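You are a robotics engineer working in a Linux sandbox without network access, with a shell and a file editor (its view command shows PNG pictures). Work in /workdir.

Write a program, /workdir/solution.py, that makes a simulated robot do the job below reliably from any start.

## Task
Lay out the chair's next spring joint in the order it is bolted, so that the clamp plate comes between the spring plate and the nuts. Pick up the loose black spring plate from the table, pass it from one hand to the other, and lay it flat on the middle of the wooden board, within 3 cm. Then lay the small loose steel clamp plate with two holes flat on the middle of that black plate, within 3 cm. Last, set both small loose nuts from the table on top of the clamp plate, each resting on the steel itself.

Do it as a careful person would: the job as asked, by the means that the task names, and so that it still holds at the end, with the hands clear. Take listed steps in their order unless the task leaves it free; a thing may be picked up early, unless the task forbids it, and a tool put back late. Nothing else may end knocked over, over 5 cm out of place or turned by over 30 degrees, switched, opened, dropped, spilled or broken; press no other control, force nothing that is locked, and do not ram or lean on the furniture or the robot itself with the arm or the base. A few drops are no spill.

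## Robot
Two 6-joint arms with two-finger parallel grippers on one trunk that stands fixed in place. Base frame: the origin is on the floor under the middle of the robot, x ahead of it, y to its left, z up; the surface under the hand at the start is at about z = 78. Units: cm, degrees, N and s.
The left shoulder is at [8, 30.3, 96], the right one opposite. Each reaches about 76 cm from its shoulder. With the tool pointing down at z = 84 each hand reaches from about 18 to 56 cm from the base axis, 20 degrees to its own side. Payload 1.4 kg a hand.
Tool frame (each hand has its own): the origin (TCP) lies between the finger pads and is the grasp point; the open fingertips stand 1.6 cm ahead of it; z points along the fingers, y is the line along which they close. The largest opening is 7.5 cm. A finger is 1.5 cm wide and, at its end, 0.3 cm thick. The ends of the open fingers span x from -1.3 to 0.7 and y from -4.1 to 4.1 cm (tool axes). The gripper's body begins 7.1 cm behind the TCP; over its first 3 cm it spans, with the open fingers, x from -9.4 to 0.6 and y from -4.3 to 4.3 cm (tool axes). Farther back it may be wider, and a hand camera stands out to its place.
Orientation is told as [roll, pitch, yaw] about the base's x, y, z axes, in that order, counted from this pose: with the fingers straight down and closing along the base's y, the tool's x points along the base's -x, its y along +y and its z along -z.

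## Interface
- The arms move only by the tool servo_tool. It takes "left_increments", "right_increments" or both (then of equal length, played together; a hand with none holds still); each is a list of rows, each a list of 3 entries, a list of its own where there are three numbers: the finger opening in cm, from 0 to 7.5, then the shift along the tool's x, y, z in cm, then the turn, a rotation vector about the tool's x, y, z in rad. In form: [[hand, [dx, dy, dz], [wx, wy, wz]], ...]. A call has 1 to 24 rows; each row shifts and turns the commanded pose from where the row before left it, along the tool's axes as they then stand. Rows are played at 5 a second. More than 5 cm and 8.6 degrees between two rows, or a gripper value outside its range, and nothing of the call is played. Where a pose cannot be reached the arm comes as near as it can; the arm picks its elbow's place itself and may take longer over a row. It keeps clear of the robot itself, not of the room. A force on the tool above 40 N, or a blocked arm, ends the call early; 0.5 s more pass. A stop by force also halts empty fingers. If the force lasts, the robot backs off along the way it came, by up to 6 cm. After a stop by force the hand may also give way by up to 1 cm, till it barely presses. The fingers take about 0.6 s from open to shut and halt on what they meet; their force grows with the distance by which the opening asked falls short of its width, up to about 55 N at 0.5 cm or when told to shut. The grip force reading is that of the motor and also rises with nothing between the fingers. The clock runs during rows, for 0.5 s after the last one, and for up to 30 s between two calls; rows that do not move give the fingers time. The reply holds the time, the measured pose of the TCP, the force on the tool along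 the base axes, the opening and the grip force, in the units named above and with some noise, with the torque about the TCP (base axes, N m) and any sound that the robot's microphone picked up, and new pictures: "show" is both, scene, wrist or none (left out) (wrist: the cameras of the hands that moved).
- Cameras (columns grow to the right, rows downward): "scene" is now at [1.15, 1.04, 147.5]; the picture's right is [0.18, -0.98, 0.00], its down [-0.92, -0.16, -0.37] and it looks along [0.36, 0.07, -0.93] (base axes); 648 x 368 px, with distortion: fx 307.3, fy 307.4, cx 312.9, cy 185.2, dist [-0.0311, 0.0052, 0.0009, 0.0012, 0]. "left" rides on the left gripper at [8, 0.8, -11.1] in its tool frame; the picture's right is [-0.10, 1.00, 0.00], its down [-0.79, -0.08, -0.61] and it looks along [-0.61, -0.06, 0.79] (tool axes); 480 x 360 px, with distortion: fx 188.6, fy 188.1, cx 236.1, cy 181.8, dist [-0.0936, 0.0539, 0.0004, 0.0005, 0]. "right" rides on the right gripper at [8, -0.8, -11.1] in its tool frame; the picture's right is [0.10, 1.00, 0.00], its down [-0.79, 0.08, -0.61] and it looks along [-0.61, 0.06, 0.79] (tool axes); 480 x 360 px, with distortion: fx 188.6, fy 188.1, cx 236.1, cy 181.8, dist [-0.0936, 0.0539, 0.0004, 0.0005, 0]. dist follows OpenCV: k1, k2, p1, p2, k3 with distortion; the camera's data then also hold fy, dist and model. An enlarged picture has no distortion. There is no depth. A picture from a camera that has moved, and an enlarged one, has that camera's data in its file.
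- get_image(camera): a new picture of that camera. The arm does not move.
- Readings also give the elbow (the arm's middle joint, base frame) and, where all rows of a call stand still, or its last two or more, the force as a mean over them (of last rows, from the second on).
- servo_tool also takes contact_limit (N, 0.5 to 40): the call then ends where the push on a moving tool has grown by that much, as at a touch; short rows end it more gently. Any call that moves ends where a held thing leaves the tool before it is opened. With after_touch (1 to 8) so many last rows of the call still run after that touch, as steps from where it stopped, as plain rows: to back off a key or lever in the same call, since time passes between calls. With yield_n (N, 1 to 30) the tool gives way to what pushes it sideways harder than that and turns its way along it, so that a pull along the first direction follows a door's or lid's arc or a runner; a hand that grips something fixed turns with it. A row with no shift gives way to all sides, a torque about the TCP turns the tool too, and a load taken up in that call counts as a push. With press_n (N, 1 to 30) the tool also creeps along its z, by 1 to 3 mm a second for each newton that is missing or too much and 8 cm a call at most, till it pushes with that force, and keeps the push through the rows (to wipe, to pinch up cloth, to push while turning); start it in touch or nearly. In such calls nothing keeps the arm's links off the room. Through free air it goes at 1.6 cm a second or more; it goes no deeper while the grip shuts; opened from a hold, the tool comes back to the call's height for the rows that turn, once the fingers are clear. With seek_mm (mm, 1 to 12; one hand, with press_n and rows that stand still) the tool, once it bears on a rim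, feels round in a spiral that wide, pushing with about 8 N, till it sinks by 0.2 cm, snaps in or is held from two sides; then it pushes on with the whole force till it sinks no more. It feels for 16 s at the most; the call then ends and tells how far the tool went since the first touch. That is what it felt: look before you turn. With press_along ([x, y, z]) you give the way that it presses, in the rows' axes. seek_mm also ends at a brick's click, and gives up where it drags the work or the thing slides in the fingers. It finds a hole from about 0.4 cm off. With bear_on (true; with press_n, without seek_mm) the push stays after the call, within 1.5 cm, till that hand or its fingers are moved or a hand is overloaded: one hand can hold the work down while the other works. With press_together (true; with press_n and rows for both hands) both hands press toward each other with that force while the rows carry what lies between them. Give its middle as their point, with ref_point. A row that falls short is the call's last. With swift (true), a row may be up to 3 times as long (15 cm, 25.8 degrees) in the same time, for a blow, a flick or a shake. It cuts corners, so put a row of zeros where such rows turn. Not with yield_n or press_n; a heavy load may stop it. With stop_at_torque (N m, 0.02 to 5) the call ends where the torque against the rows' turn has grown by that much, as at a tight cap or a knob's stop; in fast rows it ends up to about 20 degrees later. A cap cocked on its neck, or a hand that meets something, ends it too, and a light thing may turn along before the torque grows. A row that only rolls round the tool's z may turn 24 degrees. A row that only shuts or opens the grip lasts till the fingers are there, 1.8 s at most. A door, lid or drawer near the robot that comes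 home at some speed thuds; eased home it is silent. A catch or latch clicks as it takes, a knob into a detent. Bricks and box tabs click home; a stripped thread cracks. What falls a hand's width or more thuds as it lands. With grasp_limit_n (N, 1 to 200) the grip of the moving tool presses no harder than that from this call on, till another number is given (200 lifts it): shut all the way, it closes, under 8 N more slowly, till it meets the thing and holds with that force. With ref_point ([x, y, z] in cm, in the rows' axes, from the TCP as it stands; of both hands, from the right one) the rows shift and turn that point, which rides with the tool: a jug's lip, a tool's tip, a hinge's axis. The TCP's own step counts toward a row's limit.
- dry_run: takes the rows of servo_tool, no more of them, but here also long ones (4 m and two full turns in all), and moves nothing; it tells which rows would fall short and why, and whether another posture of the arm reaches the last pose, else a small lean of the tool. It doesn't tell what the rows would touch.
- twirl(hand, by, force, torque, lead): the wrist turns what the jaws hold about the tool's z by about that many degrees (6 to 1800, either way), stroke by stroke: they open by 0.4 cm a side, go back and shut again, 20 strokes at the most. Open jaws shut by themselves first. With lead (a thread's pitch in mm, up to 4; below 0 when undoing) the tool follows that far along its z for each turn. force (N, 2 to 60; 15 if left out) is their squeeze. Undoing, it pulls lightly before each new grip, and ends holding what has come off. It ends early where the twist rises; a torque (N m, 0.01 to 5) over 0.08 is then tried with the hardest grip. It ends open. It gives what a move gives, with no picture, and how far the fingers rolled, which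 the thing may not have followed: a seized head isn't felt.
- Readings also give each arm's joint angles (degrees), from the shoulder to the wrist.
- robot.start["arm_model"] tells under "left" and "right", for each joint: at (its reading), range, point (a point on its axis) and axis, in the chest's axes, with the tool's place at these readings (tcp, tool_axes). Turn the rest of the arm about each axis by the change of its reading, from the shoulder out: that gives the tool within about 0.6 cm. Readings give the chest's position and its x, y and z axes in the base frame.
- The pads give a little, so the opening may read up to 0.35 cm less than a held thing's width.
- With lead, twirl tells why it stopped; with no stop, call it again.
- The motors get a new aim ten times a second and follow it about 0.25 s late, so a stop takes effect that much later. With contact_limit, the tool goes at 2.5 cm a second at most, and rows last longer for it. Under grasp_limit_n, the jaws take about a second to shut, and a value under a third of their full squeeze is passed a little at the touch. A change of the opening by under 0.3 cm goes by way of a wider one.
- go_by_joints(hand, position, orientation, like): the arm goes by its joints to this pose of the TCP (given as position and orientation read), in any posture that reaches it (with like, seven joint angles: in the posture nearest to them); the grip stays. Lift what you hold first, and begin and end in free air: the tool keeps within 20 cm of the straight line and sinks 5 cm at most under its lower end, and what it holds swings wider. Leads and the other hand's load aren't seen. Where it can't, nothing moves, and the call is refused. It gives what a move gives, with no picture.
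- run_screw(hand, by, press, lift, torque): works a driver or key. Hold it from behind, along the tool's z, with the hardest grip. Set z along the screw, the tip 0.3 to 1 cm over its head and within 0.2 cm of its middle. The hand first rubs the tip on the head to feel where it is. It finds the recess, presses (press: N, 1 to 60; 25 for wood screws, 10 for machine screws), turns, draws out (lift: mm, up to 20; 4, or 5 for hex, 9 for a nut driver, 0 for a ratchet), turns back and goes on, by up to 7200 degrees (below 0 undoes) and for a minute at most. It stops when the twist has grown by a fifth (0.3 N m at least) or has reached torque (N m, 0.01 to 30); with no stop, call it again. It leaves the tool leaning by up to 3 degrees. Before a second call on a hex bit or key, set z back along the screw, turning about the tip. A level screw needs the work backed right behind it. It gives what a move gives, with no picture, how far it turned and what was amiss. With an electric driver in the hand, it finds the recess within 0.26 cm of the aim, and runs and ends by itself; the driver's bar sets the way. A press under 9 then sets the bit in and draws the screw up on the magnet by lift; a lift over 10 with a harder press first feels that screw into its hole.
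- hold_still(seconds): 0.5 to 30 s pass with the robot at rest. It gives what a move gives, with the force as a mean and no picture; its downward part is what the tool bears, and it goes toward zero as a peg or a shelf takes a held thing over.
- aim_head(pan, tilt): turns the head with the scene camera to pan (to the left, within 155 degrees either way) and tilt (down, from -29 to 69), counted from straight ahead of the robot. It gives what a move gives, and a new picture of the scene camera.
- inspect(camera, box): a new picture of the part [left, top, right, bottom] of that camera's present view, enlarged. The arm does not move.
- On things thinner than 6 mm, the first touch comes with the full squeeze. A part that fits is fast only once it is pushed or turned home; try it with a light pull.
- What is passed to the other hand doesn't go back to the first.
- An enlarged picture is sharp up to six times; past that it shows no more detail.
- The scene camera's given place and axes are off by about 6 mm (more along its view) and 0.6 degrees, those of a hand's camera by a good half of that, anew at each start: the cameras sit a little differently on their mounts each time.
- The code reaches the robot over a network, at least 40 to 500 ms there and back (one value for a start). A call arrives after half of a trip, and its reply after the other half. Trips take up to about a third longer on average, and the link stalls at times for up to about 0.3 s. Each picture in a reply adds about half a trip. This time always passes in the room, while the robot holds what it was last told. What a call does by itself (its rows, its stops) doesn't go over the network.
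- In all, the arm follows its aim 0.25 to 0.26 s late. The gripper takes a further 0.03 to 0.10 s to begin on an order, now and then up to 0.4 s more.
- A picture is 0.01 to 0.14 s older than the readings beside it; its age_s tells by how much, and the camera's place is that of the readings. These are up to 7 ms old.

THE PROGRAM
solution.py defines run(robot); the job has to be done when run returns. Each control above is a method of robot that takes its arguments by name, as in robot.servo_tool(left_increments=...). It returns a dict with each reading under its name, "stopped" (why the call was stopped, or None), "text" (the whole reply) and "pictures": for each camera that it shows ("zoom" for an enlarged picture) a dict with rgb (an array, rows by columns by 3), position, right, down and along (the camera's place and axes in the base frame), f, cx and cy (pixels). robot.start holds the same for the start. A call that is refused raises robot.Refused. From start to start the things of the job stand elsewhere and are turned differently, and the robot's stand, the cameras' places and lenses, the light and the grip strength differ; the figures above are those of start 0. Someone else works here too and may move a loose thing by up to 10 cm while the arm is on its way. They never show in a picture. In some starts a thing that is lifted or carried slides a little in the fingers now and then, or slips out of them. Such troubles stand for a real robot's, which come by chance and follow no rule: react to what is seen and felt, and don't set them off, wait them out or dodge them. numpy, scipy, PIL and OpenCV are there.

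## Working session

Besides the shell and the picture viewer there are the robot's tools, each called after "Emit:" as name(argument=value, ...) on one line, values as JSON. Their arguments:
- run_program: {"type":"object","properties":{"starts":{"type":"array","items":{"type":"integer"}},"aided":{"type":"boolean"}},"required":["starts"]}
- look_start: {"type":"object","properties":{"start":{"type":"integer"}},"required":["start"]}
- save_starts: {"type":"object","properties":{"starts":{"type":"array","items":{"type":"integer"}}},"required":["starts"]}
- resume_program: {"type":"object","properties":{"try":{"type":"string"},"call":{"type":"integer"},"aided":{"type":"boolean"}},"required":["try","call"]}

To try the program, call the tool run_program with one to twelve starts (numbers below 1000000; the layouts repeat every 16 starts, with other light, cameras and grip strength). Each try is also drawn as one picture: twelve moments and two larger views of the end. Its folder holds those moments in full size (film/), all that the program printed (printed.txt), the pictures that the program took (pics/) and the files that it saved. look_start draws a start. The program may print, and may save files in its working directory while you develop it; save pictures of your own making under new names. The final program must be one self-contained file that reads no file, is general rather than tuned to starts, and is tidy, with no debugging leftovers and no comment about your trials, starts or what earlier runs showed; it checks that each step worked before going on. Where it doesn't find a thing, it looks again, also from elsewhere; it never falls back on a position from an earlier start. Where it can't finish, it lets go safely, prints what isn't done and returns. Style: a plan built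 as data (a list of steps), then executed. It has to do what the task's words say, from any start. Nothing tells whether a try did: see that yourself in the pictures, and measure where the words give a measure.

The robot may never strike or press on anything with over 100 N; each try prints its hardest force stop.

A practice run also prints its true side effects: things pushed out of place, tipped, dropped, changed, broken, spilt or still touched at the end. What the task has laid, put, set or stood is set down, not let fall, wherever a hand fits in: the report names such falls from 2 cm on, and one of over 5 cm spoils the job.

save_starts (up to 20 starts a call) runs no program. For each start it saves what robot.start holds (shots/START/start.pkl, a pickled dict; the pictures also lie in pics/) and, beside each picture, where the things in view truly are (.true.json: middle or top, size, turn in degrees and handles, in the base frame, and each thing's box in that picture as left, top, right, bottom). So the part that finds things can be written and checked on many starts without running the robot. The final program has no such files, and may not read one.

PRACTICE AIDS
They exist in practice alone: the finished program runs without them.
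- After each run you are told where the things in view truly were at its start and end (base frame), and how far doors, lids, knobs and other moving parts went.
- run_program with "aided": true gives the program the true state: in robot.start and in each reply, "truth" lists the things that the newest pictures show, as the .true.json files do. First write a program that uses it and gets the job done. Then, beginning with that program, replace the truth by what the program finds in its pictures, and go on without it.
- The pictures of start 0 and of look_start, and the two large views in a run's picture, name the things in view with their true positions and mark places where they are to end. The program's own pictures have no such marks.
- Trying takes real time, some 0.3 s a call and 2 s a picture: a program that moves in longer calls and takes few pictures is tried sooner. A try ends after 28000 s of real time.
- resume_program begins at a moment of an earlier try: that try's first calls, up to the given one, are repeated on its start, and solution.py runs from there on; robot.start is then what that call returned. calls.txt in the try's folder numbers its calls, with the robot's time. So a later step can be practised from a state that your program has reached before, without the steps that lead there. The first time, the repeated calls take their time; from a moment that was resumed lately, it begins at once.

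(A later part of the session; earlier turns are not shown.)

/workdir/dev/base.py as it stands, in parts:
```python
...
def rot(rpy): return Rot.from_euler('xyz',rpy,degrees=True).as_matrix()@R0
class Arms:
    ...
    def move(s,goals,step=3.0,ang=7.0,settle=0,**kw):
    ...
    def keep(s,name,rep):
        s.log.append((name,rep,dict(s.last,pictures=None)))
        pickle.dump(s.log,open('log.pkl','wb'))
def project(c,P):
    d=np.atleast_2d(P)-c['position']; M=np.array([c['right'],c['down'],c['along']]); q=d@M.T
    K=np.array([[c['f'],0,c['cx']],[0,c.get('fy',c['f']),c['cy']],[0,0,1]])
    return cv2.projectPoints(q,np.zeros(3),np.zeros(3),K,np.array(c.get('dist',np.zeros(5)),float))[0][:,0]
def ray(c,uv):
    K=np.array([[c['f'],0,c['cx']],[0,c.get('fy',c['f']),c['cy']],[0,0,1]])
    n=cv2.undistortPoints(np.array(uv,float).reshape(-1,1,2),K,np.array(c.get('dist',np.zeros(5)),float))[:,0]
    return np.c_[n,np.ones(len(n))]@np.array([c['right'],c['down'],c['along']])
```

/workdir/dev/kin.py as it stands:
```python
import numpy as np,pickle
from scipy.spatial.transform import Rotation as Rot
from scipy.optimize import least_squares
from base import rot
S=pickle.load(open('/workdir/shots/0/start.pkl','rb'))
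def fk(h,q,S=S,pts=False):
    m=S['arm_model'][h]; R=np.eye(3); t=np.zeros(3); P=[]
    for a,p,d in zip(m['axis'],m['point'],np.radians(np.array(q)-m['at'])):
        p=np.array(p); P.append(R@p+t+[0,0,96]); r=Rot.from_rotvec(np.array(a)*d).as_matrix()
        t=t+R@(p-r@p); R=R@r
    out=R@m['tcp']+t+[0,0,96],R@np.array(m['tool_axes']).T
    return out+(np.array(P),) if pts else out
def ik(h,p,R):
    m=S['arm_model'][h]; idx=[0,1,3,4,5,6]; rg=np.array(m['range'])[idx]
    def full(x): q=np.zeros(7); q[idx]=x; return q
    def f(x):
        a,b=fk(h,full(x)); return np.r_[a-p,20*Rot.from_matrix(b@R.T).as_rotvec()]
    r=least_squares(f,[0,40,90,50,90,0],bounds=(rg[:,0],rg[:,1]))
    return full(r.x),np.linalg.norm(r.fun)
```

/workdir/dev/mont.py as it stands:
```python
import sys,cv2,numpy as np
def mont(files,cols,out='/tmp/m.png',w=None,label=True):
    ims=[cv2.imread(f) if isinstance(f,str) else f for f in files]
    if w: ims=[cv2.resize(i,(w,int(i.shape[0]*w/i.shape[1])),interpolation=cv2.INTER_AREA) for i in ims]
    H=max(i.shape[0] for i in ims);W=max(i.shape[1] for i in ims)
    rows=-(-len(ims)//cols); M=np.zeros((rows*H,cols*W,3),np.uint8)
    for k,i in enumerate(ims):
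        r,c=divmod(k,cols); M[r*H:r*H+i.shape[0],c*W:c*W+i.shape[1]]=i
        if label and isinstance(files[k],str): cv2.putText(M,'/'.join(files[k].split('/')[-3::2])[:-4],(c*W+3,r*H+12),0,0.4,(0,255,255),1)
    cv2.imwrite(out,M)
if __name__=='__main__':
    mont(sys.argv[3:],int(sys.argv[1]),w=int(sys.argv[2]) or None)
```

```bash
cd /workdir; ls runs/003_start3/pics/*png | tr '\n' ' ' | sed 's/runs.003_start3.pics.//g'; sed -n 17,58p runs/003_start3/printed.txt | cut -c10-100; python dev/mont.py 4 400 $(ls runs/003_start3/pics/*zoom.png | sed -n '1,7p;9,12p;18,30p')
```

```text
000_left.png 000_right.png 000_scene.png 002_scene.png 003_zoom.png 004_zoom.png 005_zoom.png 007_zoom.png 010_zoom.png 012_zoom.png 014_zoom.png 017_zoom.png 019_zoom.png 022_zoom.png 024_zoom.png 026_zoom.png 029_zoom.png 031_zoom.png 033_zoom.png 035_zoom.png 038_zoom.png 089_zoom.png 092_zoom.png 094_zoom.png 095_zoom.png 098_zoom.png 107_zoom.png 108_zoom.png [45.1 24.  84.8] read [45.13, 23.88, 84.67] [0.4, -19.8, -29.9] F [0.7, -1.1, 0.4] w 3.02 0
[45.2 24.  84.8] read [45.14, 23.88, 84.67] [0.4, -19.8, -29.9] F [-0.2, -1.0, 0.6] w 3.02 
[45.3 24.  84.8] read [45.14, 23.89, 84.67] [0.4, -19.8, -29.9] F [-3.4, -1.3, -0.3] w 3.02
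[45.4 24.  84.8] read [45.2, 23.9, 84.75] [0.4, -19.9, -29.9] F [-2.8, -0.1, -1.4] w 3.02 0
[45.5 24.  84.8] read [45.33, 23.88, 84.84] [0.5, -20.1, -29.9] F [-5.7, 0.0, 0.0] w 3.02 0
[45.4 24.  84.8] read [45.33, 23.89, 84.86] [0.5, -20.1, -29.9] F [-2.5, -0.8, 0.2] w 3.02 
[45.3 24.  84.8] read [45.33, 23.89, 84.87] [0.5, -20.1, -29.9] F [-0.5, 0.0, 0.7] w 3.02 0
[45.2 24.  84.8] read [45.33, 23.88, 84.87] [0.5, -20.1, -29.9] F [2.1, -0.7, 0.6] w 3.02 0
[45.1 24.  84.8] read [45.26, 23.9, 84.8] [0.4, -20.0, -29.9] F [3.3, -0.7, 0.2] w 3.02 0.1
[45.  24.  84.8] read [45.26, 23.9, 84.79] [0.4, -20.0, -29.9] F [2.7, -0.4, 0.3] w 3.02 0.
[44.9 24.  84.8] read [44.97, 23.92, 84.63] [0.3, -19.6, -29.9] F [3.3, -0.5, -0.6] w 3.02 
[44.8 24.  84.8] read [44.7, 23.92, 84.39] [0.1, -19.2, -29.8] F [1.4, -0.7, -0.6] w 3.02 0
[44.7 24.  84.8] read [44.67, 23.91, 84.44] [0.1, -19.3, -29.8] F [5.6, -1.0, -0.4] w 3.02 
[45.  24.  84.8] read [44.65, 23.96, 84.39] [0.1, -19.2, -29.8] F [-1.0, 0.2, -0.2] w 3.02 
[45.  24.1 84.8] read [44.69, 24.06, 84.44] [0.1, -19.2, -29.8] F [-1.0, -1.0, -0.7] w 3.02
[45.  24.2 84.8] read [44.7, 24.11, 84.43] [0.2, -19.2, -29.8] F [-0.6, -1.1, -0.8] w 3.02 
[45.  24.3 84.8] read [44.72, 24.2, 84.43] [0.2, -19.3, -29.8] F [-1.6, -0.9, -1.0] w 3.02 
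[45.  24.4 84.8] read [44.76, 24.4, 84.42] [0.2, -19.3, -29.7] F [-0.1, -0.7, -1.1] w 3.02 
[45.  24.5 84.8] read [44.77, 24.47, 84.46] [0.2, -19.3, -29.7] F [2.3, -0.3, -0.9] w 3.02 
[45.  24.4 84.8] read [44.77, 24.44, 84.45] [0.2, -19.3, -29.8] F [0.3, -0.8, -0.8] w 3.02 
[45.  24.3 84.8] read [44.77, 24.4, 84.44] [0.2, -19.3, -29.8] F [-0.2, -0.3, -0.4] w 3.02 
[45.  24.2 84.8] read [44.76, 24.35, 84.44] [0.2, -19.3, -29.9] F [-0.6, 0.1, -0.4] w 3.02 
[45.  24.1 84.8] read [44.77, 24.32, 84.45] [0.2, -19.3, -29.9] F [-0.3, 0.9, -0.6] w 3.02 
[45.  24.  84.8] read [44.76, 24.26, 84.46] [0.2, -19.3, -30.0] F [-0.3, 0.7, -1.2] w 3.02 
[45.  23.9 84.8] read [44.78, 24.1, 84.52] [0.2, -19.4, -30.0] F [-3.5, -0.1, -2.0] w 3.02 
[45.  23.8 84.8] read [44.78, 24.02, 84.51] [0.2, -19.4, -30.0] F [-0.6, 0.8, -0.8] w 3.02 
[45.  23.7 84.8] read [44.76, 23.94, 84.5] [0.2, -19.4, -30.0] F [0.0, 1.0, -1.1] w 3.02 0.
[45.  24.  84.8] read [44.78, 24.03, 84.52] [0.2, -19.4, -30.0] F [0.4, 0.4, -1.1] w 3.02 0
[45.  24.  84.9] read [44.76, 24.03, 84.53] [0.2, -19.4, -30.0] F [-0.5, 0.0, -1.4] w 3.02 
[45. 24. 85.] read [44.73, 24.03, 84.56] [0.1, -19.3, -30.0] F [-0.5, 0.4, -3.4] w 3.02 0.1
[45.  24.  85.1] read [44.73, 24.03, 84.55] [0.1, -19.3, -29.9] F [-1.1, 1.0, -0.9] w 3.02 
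[45.  24.  85.2] read [44.68, 24.07, 84.58] [0.1, -19.2, -29.9] F [-3.6, 0.0, -1.5] w 3.02 
[45.  24.  85.3] read [44.75, 24.04, 84.7] [0.1, -19.2, -29.9] F [0.0, 0.9, -2.2] w 3.02 0.
[45.  24.  85.2] read [44.76, 24.04, 84.7] [0.1, -19.2, -29.9] F [1.2, 1.3, -0.8] w 3.02 0.
[45.  24.  85.1] read [44.76, 24.03, 84.68] [0.1, -19.2, -29.9] F [1.2, -0.5, 0.1] w 3.02 0
[45. 24. 85.] read [44.77, 24.02, 84.67] [0.1, -19.2, -30.0] F [0.4, -0.4, 1.8] w 3.02 0.0 
[45.  24.  84.9] read [44.79, 24.03, 84.69] [0.1, -19.3, -30.0] F [1.5, -0.9, -1.1] w 3.02 
[45.  24.  84.8] read [44.85, 24.0, 84.68] [0.2, -19.4, -30.0] F [0.8, -0.6, -0.5] w 3.02 0
[45.  24.  84.7] read [44.91, 23.99, 84.69] [0.2, -19.5, -30.0] F [0.3, 0.0, -0.6] w 3.02 0
[45.  24.  84.6] read [45.0, 24.01, 84.7] [0.3, -19.7, -30.0] F [0.5, 0.3, -0.2] w 3.02 0.0
[45.  24.  84.5] read [45.04, 23.97, 84.69] [0.4, -19.9, -30.0] F [1.0, 0.0, 0.9] w 3.02 0.
[45.  24.  84.8] read [45.03, 24.0, 84.72] [0.4, -19.8, -30.0] F [1.9, 0.8, -0.1] w 3.02 0.
```

View /tmp/m.png

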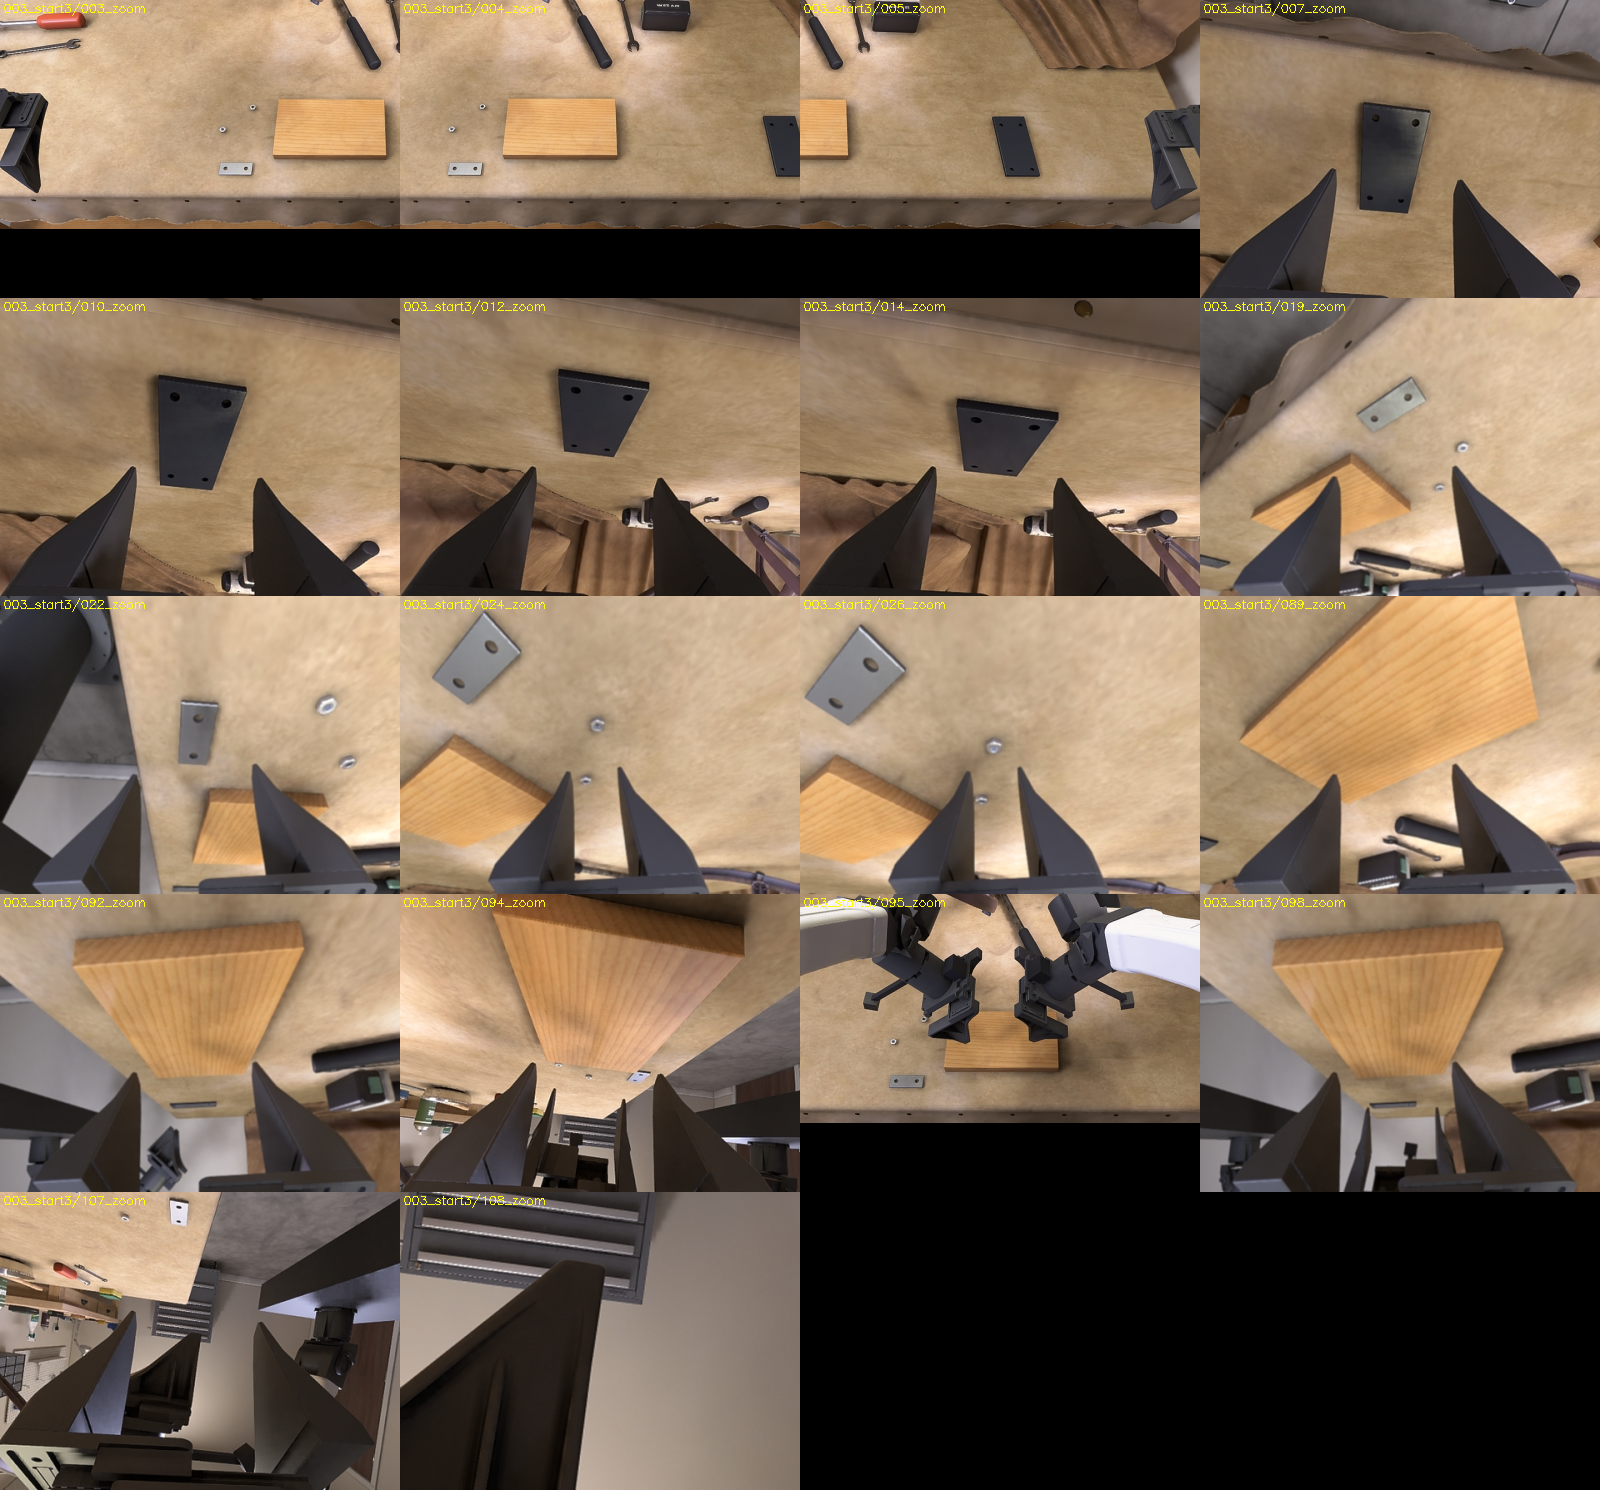

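```bash
cd /workdir
cat > /tmp/a.py <<'E'
import sys,json; sys.path.insert(0,'/workdir/dev')
from base import *
from mont import mont
np.set_printoptions(precision=2,suppress=True,linewidth=150)
def cam(c): return np.array([[c['f'],0,c['cx']],[0,c['f'],c['cy']],[0,0,1]]),np.array([c['right'],c['down'],c['along']]).T,np.array(c['position'])
def ortho(rgb,K,R,p,x0,y0,nx,ny,s,z=78):
    H=K@R.T@np.array([[s,0,x0-p[0]],[0,s,y0-p[1]],[0,0,z-p[2]]])
    im=cv2.warpPerspective(rgb,H,(nx,ny),flags=cv2.INTER_LINEAR|cv2.WARP_INVERSE_MAP)
    u,v=np.meshgrid(np.arange(nx),np.arange(ny)); im[H[2,0]*u+H[2,1]*v+H[2,2]<=0]=0
    return im
def band(im):
    f=im.astype(np.float32); g=np.log(f.mean(2)+5); ch=(f[...,0]-f[...,2])/(f.sum(2)+1)
    m0=np.median(ch[f.mean(2)>80]); ok=((abs(ch-m0)<0.06)&(f.mean(2)>60)).astype(np.uint8); ok=cv2.erode(ok,np.ones((7,7))).astype(np.float32)
    B=lambda s: cv2.GaussianBlur(g*ok,(0,0),s)/(cv2.GaussianBlur(ok,(0,0),s)+1e-4)
    return (B(1.2)-B(5))*ok
out=[]
for run,ks in (('003_start3',[(6,3),(11,1)]),('003_start8',[(6,3),(11,1)])):
    L=pickle.load(open(f'/workdir/runs/{run}/log.pkl','rb'))
    for k,m in ks:
        h,rep,last=L[k]; c=rep['pictures']['zoom']; p=last[h+'_position']; s=L[m][1]['pictures']['zoom']
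        a=ortho(c['rgb'],*cam(c),p[0]-14,p[1]-16,320,320,.1); b=ortho(s['rgb'],*cam(s),p[0]-14,p[1]-16,320,320,.1)
        out+=[a[...,::-1],b[...,::-1]]+[cv2.cvtColor(np.clip(128+band(i)*3000,0,255).astype(np.uint8),cv2.COLOR_GRAY2BGR) for i in (a,b)]
mont(out,4); print(rep.keys())
E
python /tmp/a.py
```

```text
dict_keys(['stopped', 'text', '1.43 times; it has an f, cx and cy of its own', 'truth', 'pictures'])
```

View /tmp/m.png

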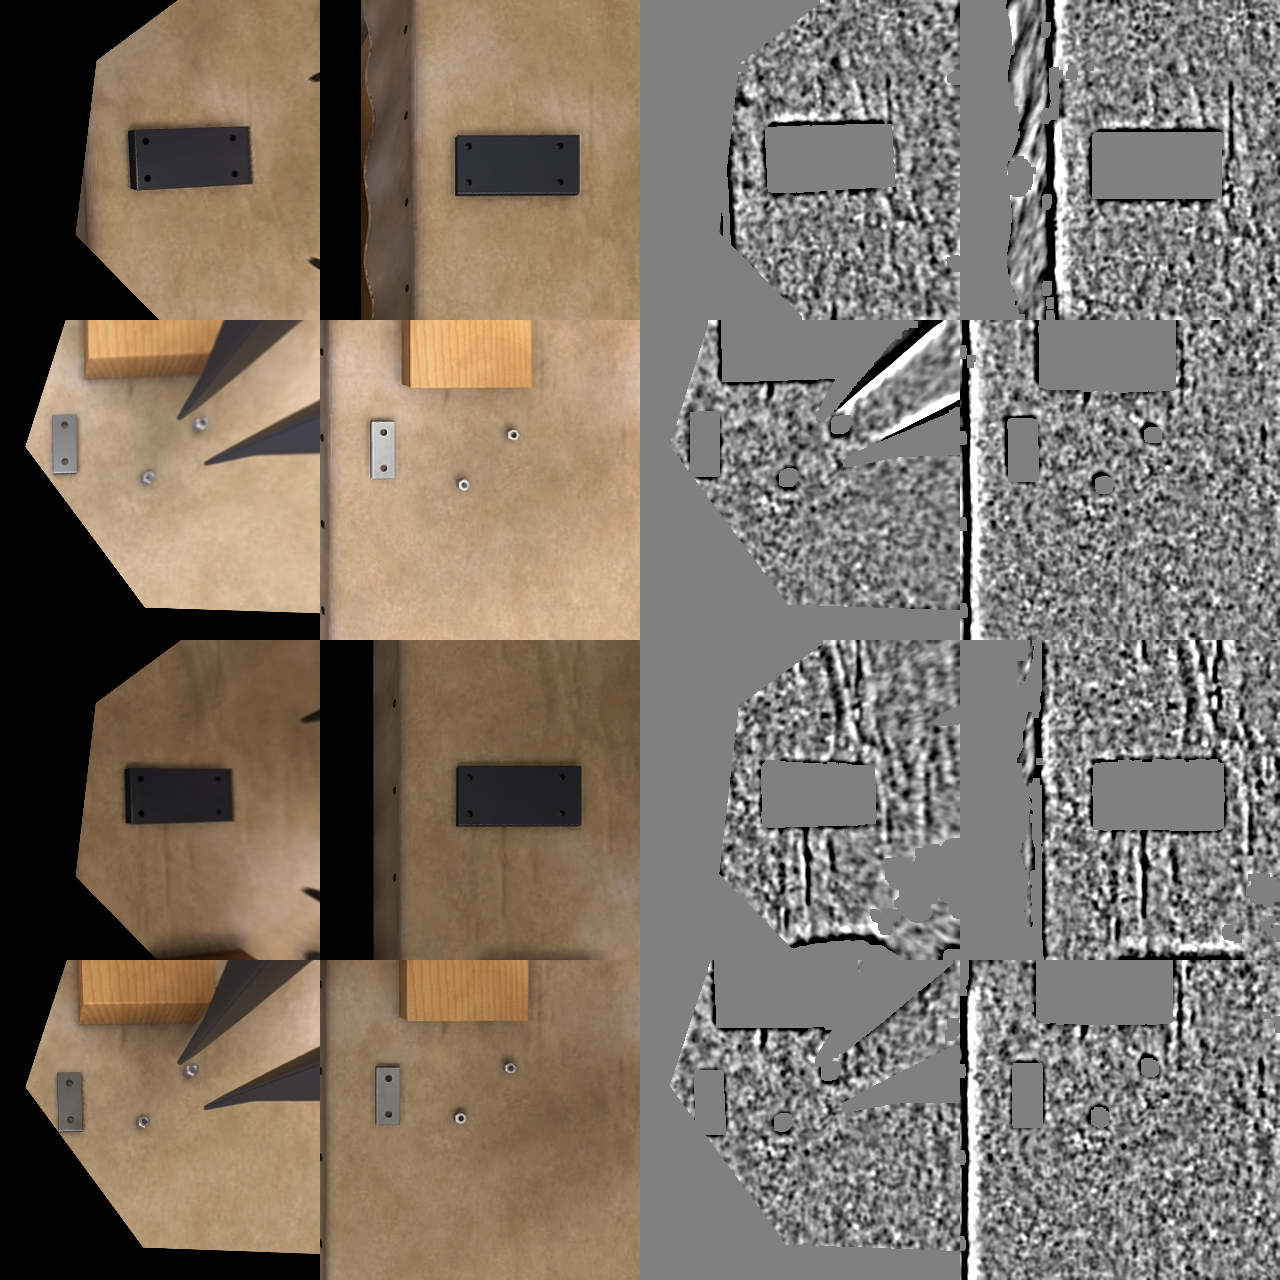

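```bash
cd /workdir; cat > dev/tex.py <<'E'
import sys,json,time; sys.path.insert(0,'/workdir/dev')
from base import *
from mont import mont
from scipy.optimize import least_squares
np.set_printoptions(precision=2,suppress=True,linewidth=170)
def cam(c): return np.array([[c['f'],0,c['cx']],[0,c['f'],c['cy']],[0,0,1]]),np.array([c['right'],c['down'],c['along']]).T,np.array(c['position'])
def ortho(rgb,K,R,p,x0,y0,nx,ny,s,z=78):
    H=K@R.T@np.array([[s,0,x0-p[0]],[0,s,y0-p[1]],[0,0,z-p[2]]])
    im=cv2.warpPerspective(rgb,H,(nx,ny),flags=cv2.INTER_LINEAR|cv2.WARP_INVERSE_MAP)
    u,v=np.meshgrid(np.arange(nx),np.arange(ny)); im[H[2,0]*u+H[2,1]*v+H[2,2]<=0]=0
    return im
def band(im):
    f=im.astype(np.float32); g=np.log(f.mean(2)+5); ch=(f[...,0]-f[...,2])/(f.sum(2)+1)
    m0=np.median(ch[(f.mean(2)>50)&(ch>0.06)]); ok=((abs(ch-m0)<0.08)&(f.mean(2)>35)).astype(np.uint8); ok=cv2.erode(ok,np.ones((5,5))).astype(np.float32)
    B=lambda g,s: cv2.GaussianBlur(g*ok,(0,0),s)/(cv2.GaussianBlur(ok,(0,0),s)+1e-4)
    d=(B(g,1.2)-B(g,4)); return d/np.sqrt(B(d*d,4)+1e-6)*ok,ok
def proj(K,R,p,X):
    q=(X-p)@R@K.T; return q[:,:2]/q[:,2:]
X0,Y0=10,-70
def locate(c,M):
    K,R,p=cam(c); R0_,p0=R,p; info=[]
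    for it,rad in enumerate((40,10,4)):
        ctr=p+12*R[:,2]; i0=max(0,int((ctr[0]-X0)*10)-180); j0=int((ctr[1]-Y0)*10)-180
        a,ok=band(ortho(c['rgb'],K,R,p,X0+i0/10,Y0+j0/10,360,360,.1))
        U=[];X=[];sc=[];h=16
        for j in range(h,360-h,16):
            for i in range(h,360-h,16):
                P=np.array([X0+(i0+i)/10,Y0+(j0+j)/10,78]); 
                if ok[j-h:j+h+1,i-h:i+h+1].mean()<0.8 or (p[2]-78)<0.25*np.linalg.norm(P-p) or i0+i-h-rad<0: continue
                r=cv2.matchTemplate(M[j0+j-h-rad:j0+j+h+rad+1,i0+i-h-rad:i0+i+h+rad+1],a[j-h:j+h+1,i-h:i+h+1],cv2.TM_CCORR)/(2*h+1)**2
                _,mx,_,(u,v)=cv2.minMaxLoc(r)
                if mx<0.3 or not(0<u<r.shape[1]-1 and 0<v<r.shape[0]-1): continue
                du=.5*(r[v,u-1]-r[v,u+1])/(r[v,u-1]+r[v,u+1]-2*mx); dv=.5*(r[v-1,u]-r[v+1,u])/(r[v-1,u]+r[v+1,u]-2*mx)
                U.append(proj(K,R,p,P[None])[0]); X.append(P+[(u+du-rad)/10,(v+dv-rad)/10,0]); sc.append(mx)
        U=np.array(U);X=np.array(X)
        if len(U)<8: return None
        H,inl=cv2.findHomography(U,X[:,:2],cv2.RANSAC,0.25 if it==0 else 0.12,maxIters=5000); inl=inl.ravel()>0
        def f(x): return np.r_[(proj(K,Rot.from_rotvec(x[:3]).as_matrix()@R0_,p0+x[3:],X[inl])-U[inl]).ravel(),x[:3]/0.07,x[3:]]
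        s=least_squares(f,np.zeros(6),loss='soft_l1'); R=Rot.from_rotvec(s.x[:3]).as_matrix()@R0_; p=p0+s.x[3:]
        info.append((int(inl.sum()),len(U),round(float(np.median(sc)),2)))
    return R,p,info,np.std(s.fun)
if __name__=='__main__':
  for run in ('003_start3','003_start8'):
    L=pickle.load(open(f'/workdir/runs/{run}/log.pkl','rb'))
    bs=[band(ortho(l[1]['pictures']['zoom']['rgb'],*cam(l[1]['pictures']['zoom']),X0,Y0,800,1400,.1)) for l in L if l[0]=='map']
    M=sum(b[0] for b in bs)/np.maximum(1,sum(b[1] for b in bs))
    for h,rep,last in L:
        if h not in('left','right'): continue
        c=rep['pictures']['zoom']; t=time.time(); r=locate(c,M)
        if r is None: print(h,'fail'); continue
        R,p,info,rms=r; K,Rr,pr=cam(c); tcp=np.array(last[h+'_position']); dR=R@Rr.T
        print(h[0],tcp,last[h+'_orientation'],'dp',p+dR@(tcp-pr)-tcp,'dR',np.degrees(Rot.from_matrix(dR).as_rotvec()),info[0],info[2],round(rms,2),round(time.time()-t,1))
E
python dev/tex.py
```

```text
r [ 37.71 -36.34  88.54] [0.1, 0.2, 0.2] dp [-0.01  0.74 -0.94] dR [ 1.32 -2.46  1.27] (174, 187, 0.76) (165, 174, 0.8) 0.2 0.2
r [ 38.11 -36.32  85.29] [-0.1, -19.6, 0.0] dp [ 0.18  0.85 -0.38] dR [ 0.46 -2.3   1.86] (172, 172, 0.76) (166, 166, 0.8) 0.26 0.2
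r [ 36.05 -36.29  85.33] [-0.3, -39.7, 0.0] dp [0.22 0.83 0.11] dR [-0.49 -2.23  1.94] (172, 172, 0.65) (169, 169, 0.83) 0.24 0.2
r [ 37.1  -36.45  82.51] [-0.3, -40.2, 0.2] dp [0.21 0.72 0.22] dR [-0.51 -2.26  1.76] (142, 156, 0.52) (135, 139, 0.8) 0.29 0.1
r [ 35.75 -36.24  84.78] [0.0, -39.4, -0.2] dp [0.26 0.86 0.11] dR [-0.47 -2.24  1.91] (172, 175, 0.63) (165, 169, 0.82) 0.25 0.2
l [36.68 20.66 88.17] [-0.2, -19.5, -30.1] dp [ 0.07  0.73 -0.43] dR [0.03 1.75 0.36] (142, 155, 0.71) (140, 148, 0.76) 0.29 0.2
l [36.95 20.49 83.3 ] [0.3, -19.9, -79.9] dp [-0.04  0.43 -0.28] dR [-0.05  1.88  0.25] (87, 88, 0.62) (81, 81, 0.68) 0.29 0.1
l [44.77 23.85 84.9 ] [-0.2, -20.2, -30.8] dp [-0.04  0.33 -0.36] dR [-0.42  1.76  0.04] (147, 148, 0.73) (145, 145, 0.79) 0.18 0.2
l [45.11 23.84 82.26] [0.2, -20.5, -30.4] dp [-0.01  0.38 -0.31] dR [-0.41  1.77  0.13] (125, 125, 0.71) (124, 124, 0.79) 0.18 0.1
l [44.47 23.91 83.9 ] [-0.5, -18.8, -30.2] dp [-0.04  0.38 -0.4 ] dR [-0.44  1.86  0.13] (144, 144, 0.71) (133, 133, 0.8) 0.2 0.2
l [44.87 26.02 84.25] [0.2, -19.2, -29.7] dp [-0.05  0.3  -0.39] dR [-0.49  1.76  0.18] (158, 161, 0.73) (152, 152, 0.8) 0.18 0.2
l [44.63 24.12 84.29] [-0.3, -19.2, -30.0] dp [-0.02  0.52 -0.38] dR [-0.4   1.78  0.38] (154, 154, 0.72) (144, 144, 0.79) 0.19 0.1
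l [44.73 22.02 84.69] [-0.2, -19.8, -30.2] dp [-0.02  0.59 -0.38] dR [-0.32  1.83  0.27] (140, 143, 0.73) (138, 138, 0.79) 0.18 0.1
l [45.13 23.87 84.68] [0.4, -19.8, -29.9] dp [-0.02  0.37 -0.39] dR [-0.33  1.8   0.14] (148, 149, 0.73) (148, 148, 0.79) 0.16 0.2
l [44.88  3.99 86.17] [-0.3, -20.4, -30.2] dp [ 0.17  1.18 -0.56] dR [1.02 1.69 0.31] (76, 79, 0.62) (87, 87, 0.7) 0.18 0.1
l [45.05  9.99 86.01] [0.6, -39.9, -90.0] dp [-0.1   0.54 -0.36] dR [0.37 2.13 0.15] (71, 73, 0.6) (65, 67, 0.7) 0.2 0.1
r [45.1  -2.21 86.12] [-0.5, -39.8, 89.8] dp [-0.36  1.4  -0.08] dR [ 1.69 -2.29  1.19] (69, 97, 0.53) (70, 70, 0.74) 0.21 0.1
l [45.08 10.01 86.01] [0.6, -39.9, -90.0] dp [-0.1   0.54 -0.36] dR [0.37 2.13 0.17] (70, 71, 0.59) (67, 69, 0.66) 0.23 0.1
r [ 34.18 -23.68  88.33] [0.3, 0.1, 0.2] dp [-0.16  0.12 -0.11] dR [-1.11 -3.7   1.59] (189, 192, 0.73) (180, 186, 0.78) 0.27 0.2
r [ 34.54 -23.55  85.2 ] [0.3, -19.7, 0.2] dp [-0.16  0.18  0.44] dR [-1.19 -3.63  1.01] (162, 168, 0.62) (165, 170, 0.77) 0.24 0.2
r [ 32.44 -23.47  85.3 ] [0.4, -39.9, -0.2] dp [-0.37  0.25  0.92] dR [-0.93 -3.54  0.38] (83, 155, 0.44) (155, 161, 0.77) 0.25 0.2
r [ 33.49 -23.31  82.52] [0.2, -40.2, 0.0] dp [-0.39  0.39  0.92] dR [-0.9  -3.6   0.59] (48, 136, 0.42) (159, 164, 0.71) 0.26 0.2
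r [ 32.18 -23.53  84.87] [-0.3, -39.5, 0.5] dp [-0.35  0.25  0.9 ] dR [-0.93 -3.57  0.38] (81, 146, 0.45) (158, 163, 0.76) 0.26 0.2
l [32.96 21.76 88.71] [-0.1, -20.3, -30.0] dp [-0.29 -0.4  -0.05] dR [-0.49 -1.21  1.97] (153, 157, 0.77) (149, 152, 0.79) 0.3 0.1
l [32.94 21.77 83.32] [0.4, -20.0, -80.1] dp [-0.5  -0.42 -0.02] dR [ 0.2  -0.7   1.74] (93, 93, 0.69) (93, 93, 0.72) 0.31 0.1
l [39.89 23.9  84.77] [-0.3, -20.0, -30.4] dp [-0.39 -0.65 -0.01] dR [-0.39 -1.06  1.66] (146, 148, 0.76) (143, 143, 0.81) 0.23 0.1
l [40.28 23.82 82.29] [-0.2, -20.4, -30.4] dp [-0.39 -0.62  0.07] dR [-0.39 -1.02  1.73] (126, 128, 0.75) (126, 126, 0.79) 0.24 0.1
l [39.68 23.87 84.21] [-0.7, -19.1, -30.1] dp [-0.38 -0.6   0.  ] dR [-0.36 -1.    1.69] (144, 144, 0.75) (141, 141, 0.81) 0.23 0.1
l [40.01 25.95 84.43] [-0.1, -19.3, -29.8] dp [-0.36 -0.61 -0.02] dR [-0.27 -0.99  1.8 ] (152, 153, 0.77) (153, 153, 0.81) 0.22 0.2
l [39.71 24.1  84.43] [-0.5, -19.2, -30.0] dp [-0.33 -0.45 -0.01] dR [-0.36 -0.97  1.99] (145, 145, 0.76) (139, 139, 0.81) 0.21 0.1
l [39.84 22.09 84.81] [-0.4, -19.8, -30.2] dp [-0.35 -0.44 -0.01] dR [-0.43 -1.06  1.94] (138, 139, 0.77) (136, 136, 0.81) 0.21 0.1
l [40.28 24.08 84.81] [0.2, -19.9, -30.0] dp [-0.37 -0.6   0.01] dR [-0.36 -1.07  1.79] (145, 145, 0.76) (147, 147, 0.81) 0.25 0.2
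l [39.96  3.99 86.14] [-0.3, -20.6, -30.2] dp [-0.34 -0.41 -0.07] dR [-0.53 -1.22  2.05] (85, 85, 0.71) (83, 84, 0.75) 0.15 0.1
l [40.05  9.95 85.94] [0.6, -40.0, -90.1] dp [-0.73 -0.36 -0.07] dR [0.53 0.06 1.6 ] (70, 71, 0.72) (70, 71, 0.74) 0.23 0.1
r [40.08 -2.37 85.98] [-0.7, -39.9, 89.9] dp [-0.65  0.6   0.39] dR [ 0.49 -4.35  0.61] (52, 94, 0.44) (69, 72, 0.72) 0.22 0.1
l [40.08  9.95 85.95] [0.7, -40.0, -90.1] dp [-0.72 -0.36 -0.06] dR [0.54 0.06 1.61] (70, 71, 0.72) (70, 71, 0.73) 0.24 0.1
```

```bash
cd /workdir
df -h . | tail -1; cat > /tmp/a.py <<'E'
import sys,json; sys.path.insert(0,'/workdir/dev')
from base import *
from kin import fk,ik
np.set_printoptions(precision=2,suppress=True,linewidth=170)
L=pickle.load(open('/workdir/runs/002_start0/log.pkl','rb'))
for n,rep,last in L:
    if n not in('l1z','l2z') or last['left_gripper_width']<1: continue
    c=rep['pictures']['zoom']; R=rot(last['left_orientation']); m=(c['rgb'][...,0]<115).astype(np.uint8)
    m=cv2.morphologyEx(m,cv2.MORPH_OPEN,np.ones((3,3)));m[280:]=0;m[:200]=0
    k,lab,st,_=cv2.connectedComponentsWithStats(m); tips=[]
    for i in np.argsort(-st[1:,4])[:2]+1:
        v,u=np.nonzero(lab==i); d=ray(c,np.c_[u,v])@R; d/=d[:,2:]; top=d[:,0].max(); tips.append([top,d[d[:,0]>top-0.006,1].mean()])
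    tips=np.array(tips); print(last['left_gripper_width'],tips.ravel()*12.7,abs(tips[0,1]-tips[1,1])*12.7,(c['position']-last['left_position'])@R)
F=np.array([(11.2,14.4,105.3),(26.9,3.6,83.3),(15.6,37.5,117.7)]); n=np.cross(F[1]-F[0],F[2]-F[0]); n/=np.linalg.norm(n)
C=np.linalg.solve([F[1]-F[0],F[2]-F[0],n],[(F[1]@F[1]-F[0]@F[0])/2,(F[2]@F[2]-F[0]@F[0])/2,n@F[0]]); r=np.linalg.norm(F[0]-C); print(C,r,n)
e1=(F[0]-C)/r; e2=np.cross(n,e1); a=np.radians(np.arange(-60,61,3)); ring=C+1.5*n+r*(np.outer(np.cos(a),e1)+np.outer(np.sin(a),e2)); print(ring[::4].round().tolist())
for B in ([40,9,0],[50,-1,0]):
  for off in ([5,15,79.5],[5,15,84],[0,20,84],[0,0,86],[12,15,83],[15,15,83],[10,24,83]):
    s=''
    for rpy in ([0,-20,-30],[0,-30,-30],[0,-30,-90],[0,-40,-30],[0,-40,0]):
        q,e=ik('left',np.add(B,off),rot(rpy)); P=fk('left',q,pts=True)[2]; d=P[5]-(P[4]+(P[6]-P[4])*7.4/10.95)
        pts=np.array([P[4],P[5]+d*0.3,(P[4]+d)])-B
        s+=f' | {rpy} e{e:.1f} J3 {q[3]:.0f} clr {np.linalg.norm(pts[:,None]-ring,axis=2).min()-5:.1f}'
    print(B,off,s)
E
python /tmp/a.py
```

```text
/dev/vda        252G  1.5G   80G   2% /
7.5 [-6.94  3.04 -6.95 -4.9 ] 7.943335145150021 [  8.16   0.74 -11.04]
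4.98 [-6.96  1.76 -6.96 -3.64] 5.402184959435265 [  8.15   0.76 -11.05]
2.48 [-6.95  0.52 -6.97 -2.36] 2.874865414805848 [  8.16   0.74 -11.06]
[35.04 30.64 95.09] 30.59843783725027 [ 0.6  -0.46  0.65]
[[19.0, 41.0, 119.0], [16.0, 35.0, 118.0], [13.0, 30.0, 117.0], [12.0, 24.0, 114.0], [11.0, 19.0, 110.0], [12.0, 14.0, 106.0], [14.0, 10.0, 102.0], [17.0, 6.0, 97.0], [20.0, 4.0, 92.0], [24.0, 3.0, 87.0], [29.0, 3.0, 83.0]]
[40, 9, 0] [5, 15, 79.5]  | [0, -20, -30] e0.0 J3 110 clr 2.3 | [0, -30, -30] e0.0 J3 121 clr 5.5 | [0, -30, -90] e0.0 J3 100 clr 2.4 | [0, -40, -30] e0.0 J3 131 clr 8.3 | [0, -40, 0] e0.0 J3 133 clr 7.9
[40, 9, 0] [5, 15, 84]  | [0, -20, -30] e0.0 J3 106 clr 0.3 | [0, -30, -30] e0.0 J3 118 clr 2.8 | [0, -30, -90] e0.0 J3 96 clr -0.8 | [0, -40, -30] e0.0 J3 128 clr 5.8 | [0, -40, 0] e0.0 J3 130 clr 6.1
[40, 9, 0] [0, 20, 84]  | [0, -20, -30] e0.0 J3 120 clr 6.0 | [0, -30, -30] e0.0 J3 130 clr 8.7 | [0, -30, -90] e0.0 J3 109 clr 4.9 | [0, -40, -30] e0.0 J3 139 clr 11.7 | [0, -40, 0] e0.0 J3 143 clr 11.4
[40, 9, 0] [0, 0, 86]  | [0, -20, -30] e0.0 J3 103 clr 11.1 | [0, -30, -30] e0.0 J3 116 clr 12.3 | [0, -30, -90] e0.0 J3 103 clr 6.7 | [0, -40, -30] e0.0 J3 128 clr 13.7 | [0, -40, 0] e0.0 J3 122 clr 17.0
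[40, 9, 0] [12, 15, 83]  | [0, -20, -30] e0.0 J3 84 clr -4.5 | [0, -30, -30] e0.0 J3 98 clr -1.4 | [0, -30, -90] e0.0 J3 71 clr -1.7 | [0, -40, -30] e0.0 J3 110 clr 2.2 | [0, -40, 0] e0.0 J3 113 clr 0.4
[40, 9, 0] [15, 15, 83]  | [0, -20, -30] e0.0 J3 72 clr -3.7 | [0, -30, -30] e0.0 J3 88 clr -3.4 | [0, -30, -90] e0.0 J3 56 clr -0.3 | [0, -40, -30] e0.0 J3 101 clr 0.2 | [0, -40, 0] e0.0 J3 104 clr -1.2
[40, 9, 0] [10, 24, 83]  | [0, -20, -30] e0.0 J3 91 clr 0.7 | [0, -30, -30] e0.0 J3 103 clr 3.5 | [0, -30, -90] e0.0 J3 74 clr 3.4 | [0, -40, -30] e0.0 J3 113 clr 7.2 | [0, -40, 0] e0.0 J3 120 clr 6.4
[50, -1, 0] [5, 15, 79.5]  | [0, -20, -30] e0.0 J3 67 clr 2.4 | [0, -30, -30] e0.0 J3 85 clr 5.2 | [0, -30, -90] e0.0 J3 57 clr 2.0 | [0, -40, -30] e0.0 J3 99 clr 8.1 | [0, -40, 0] e0.0 J3 98 clr 8.0
[50, -1, 0] [5, 15, 84]  | [0, -20, -30] e0.0 J3 62 clr 0.1 | [0, -30, -30] e0.0 J3 81 clr 2.8 | [0, -30, -90] e0.0 J3 52 clr -0.8 | [0, -40, -30] e0.0 J3 96 clr 5.7 | [0, -40, 0] e0.0 J3 95 clr 6.3
[50, -1, 0] [0, 20, 84]  | [0, -20, -30] e0.0 J3 88 clr 5.6 | [0, -30, -30] e0.0 J3 102 clr 8.3 | [0, -30, -90] e0.0 J3 79 clr 4.9 | [0, -40, -30] e0.0 J3 114 clr 11.3 | [0, -40, 0] e0.0 J3 114 clr 11.3
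[50, -1, 0] [0, 0, 86]  | [0, -20, -30] e0.0 J3 44 clr 11.4 | [0, -30, -30] e0.0 J3 70 clr 12.6 | [0, -30, -90] e0.0 J3 49 clr 7.2 | [0, -40, -30] e0.0 J3 87 clr 14.0 | [0, -40, 0] e0.0 J3 78 clr 17.1
[50, -1, 0] [12, 15, 83]  | [0, -20, -30] e1.2 J3 14 clr -3.5 | [0, -30, -30] e0.0 J3 48 clr -1.3 | [0, -30, -90] e2.3 J3 14 clr -1.0 | [0, -40, -30] e0.0 J3 71 clr 1.6 | [0, -40, 0] e0.0 J3 71 clr 0.3
[50, -1, 0] [15, 15, 83]  | [0, -20, -30] e3.0 J3 14 clr -3.4 | [0, -30, -30] e0.4 J3 14 clr -3.1 | [0, -30, -90] e4.1 J3 14 clr -0.5 | [0, -40, -30] e0.0 J3 56 clr 0.4 | [0, -40, 0] e0.0 J3 56 clr -1.6
[50, -1, 0] [10, 24, 83]  | [0, -20, -30] e0.0 J3 43 clr 0.5 | [0, -30, -30] e0.0 J3 68 clr 3.5 | [0, -30, -90] e0.9 J3 14 clr 3.9 | [0, -40, -30] e0.0 J3 84 clr 7.5 | [0, -40, 0] e0.0 J3 87 clr 5.8
```

```bash
cd /workdir
cat dev/base.py > solution.py; cat >> solution.py <<'E'
print=lambda *a:None
def run(robot):
    A=Arms(robot)
    A.move({'left':([26,46,96],rot([0,0,0]),None),'right':([24,-48,96],rot([0,0,0]),None)})
    r=robot.aim_head(pan=0,tilt=60); A.keep('head',r)
    T={t['name']:np.array(t.get('centre',t.get('top'))) for t in r['truth']}
    B=T['backing board']; C=T['loose clamp plate']
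    c=r['pictures']['scene']
    for y in (20,-28):
        u,v=project(c,[B[0]+2,B[1]+y,78])[0]
        z=robot.inspect(camera='scene',box=[int(u-108),int(v-61),int(u+108),int(v+61)]); A.keep('map',z)
    u,v=project(c,[B[0],B[1]+15,78])[0]
    z=robot.inspect(camera='scene',box=[int(u-54),int(v-31),int(u+54),int(v+31)]); A.keep('close',z)
    def look(h,p,rpy,g=7.5,both=True):
        A.move({h:(p,rot(rpy),g)},settle=2)
        if both: A.keep(h,robot.inspect(camera=h,box=[80,20,400,260]))
        A.keep(h+'z',robot.inspect(camera=h,box=[160,80,320,200]))
    look('left',B+[0,0,5],[0,-30,-30],both=False)
    look('left',C+[0,0,3.5],[0,-30,-90],4.5)
    look('left',B+[5,15,1.5],[0,-30,-30],3)
E
```

```text
(no output)
```

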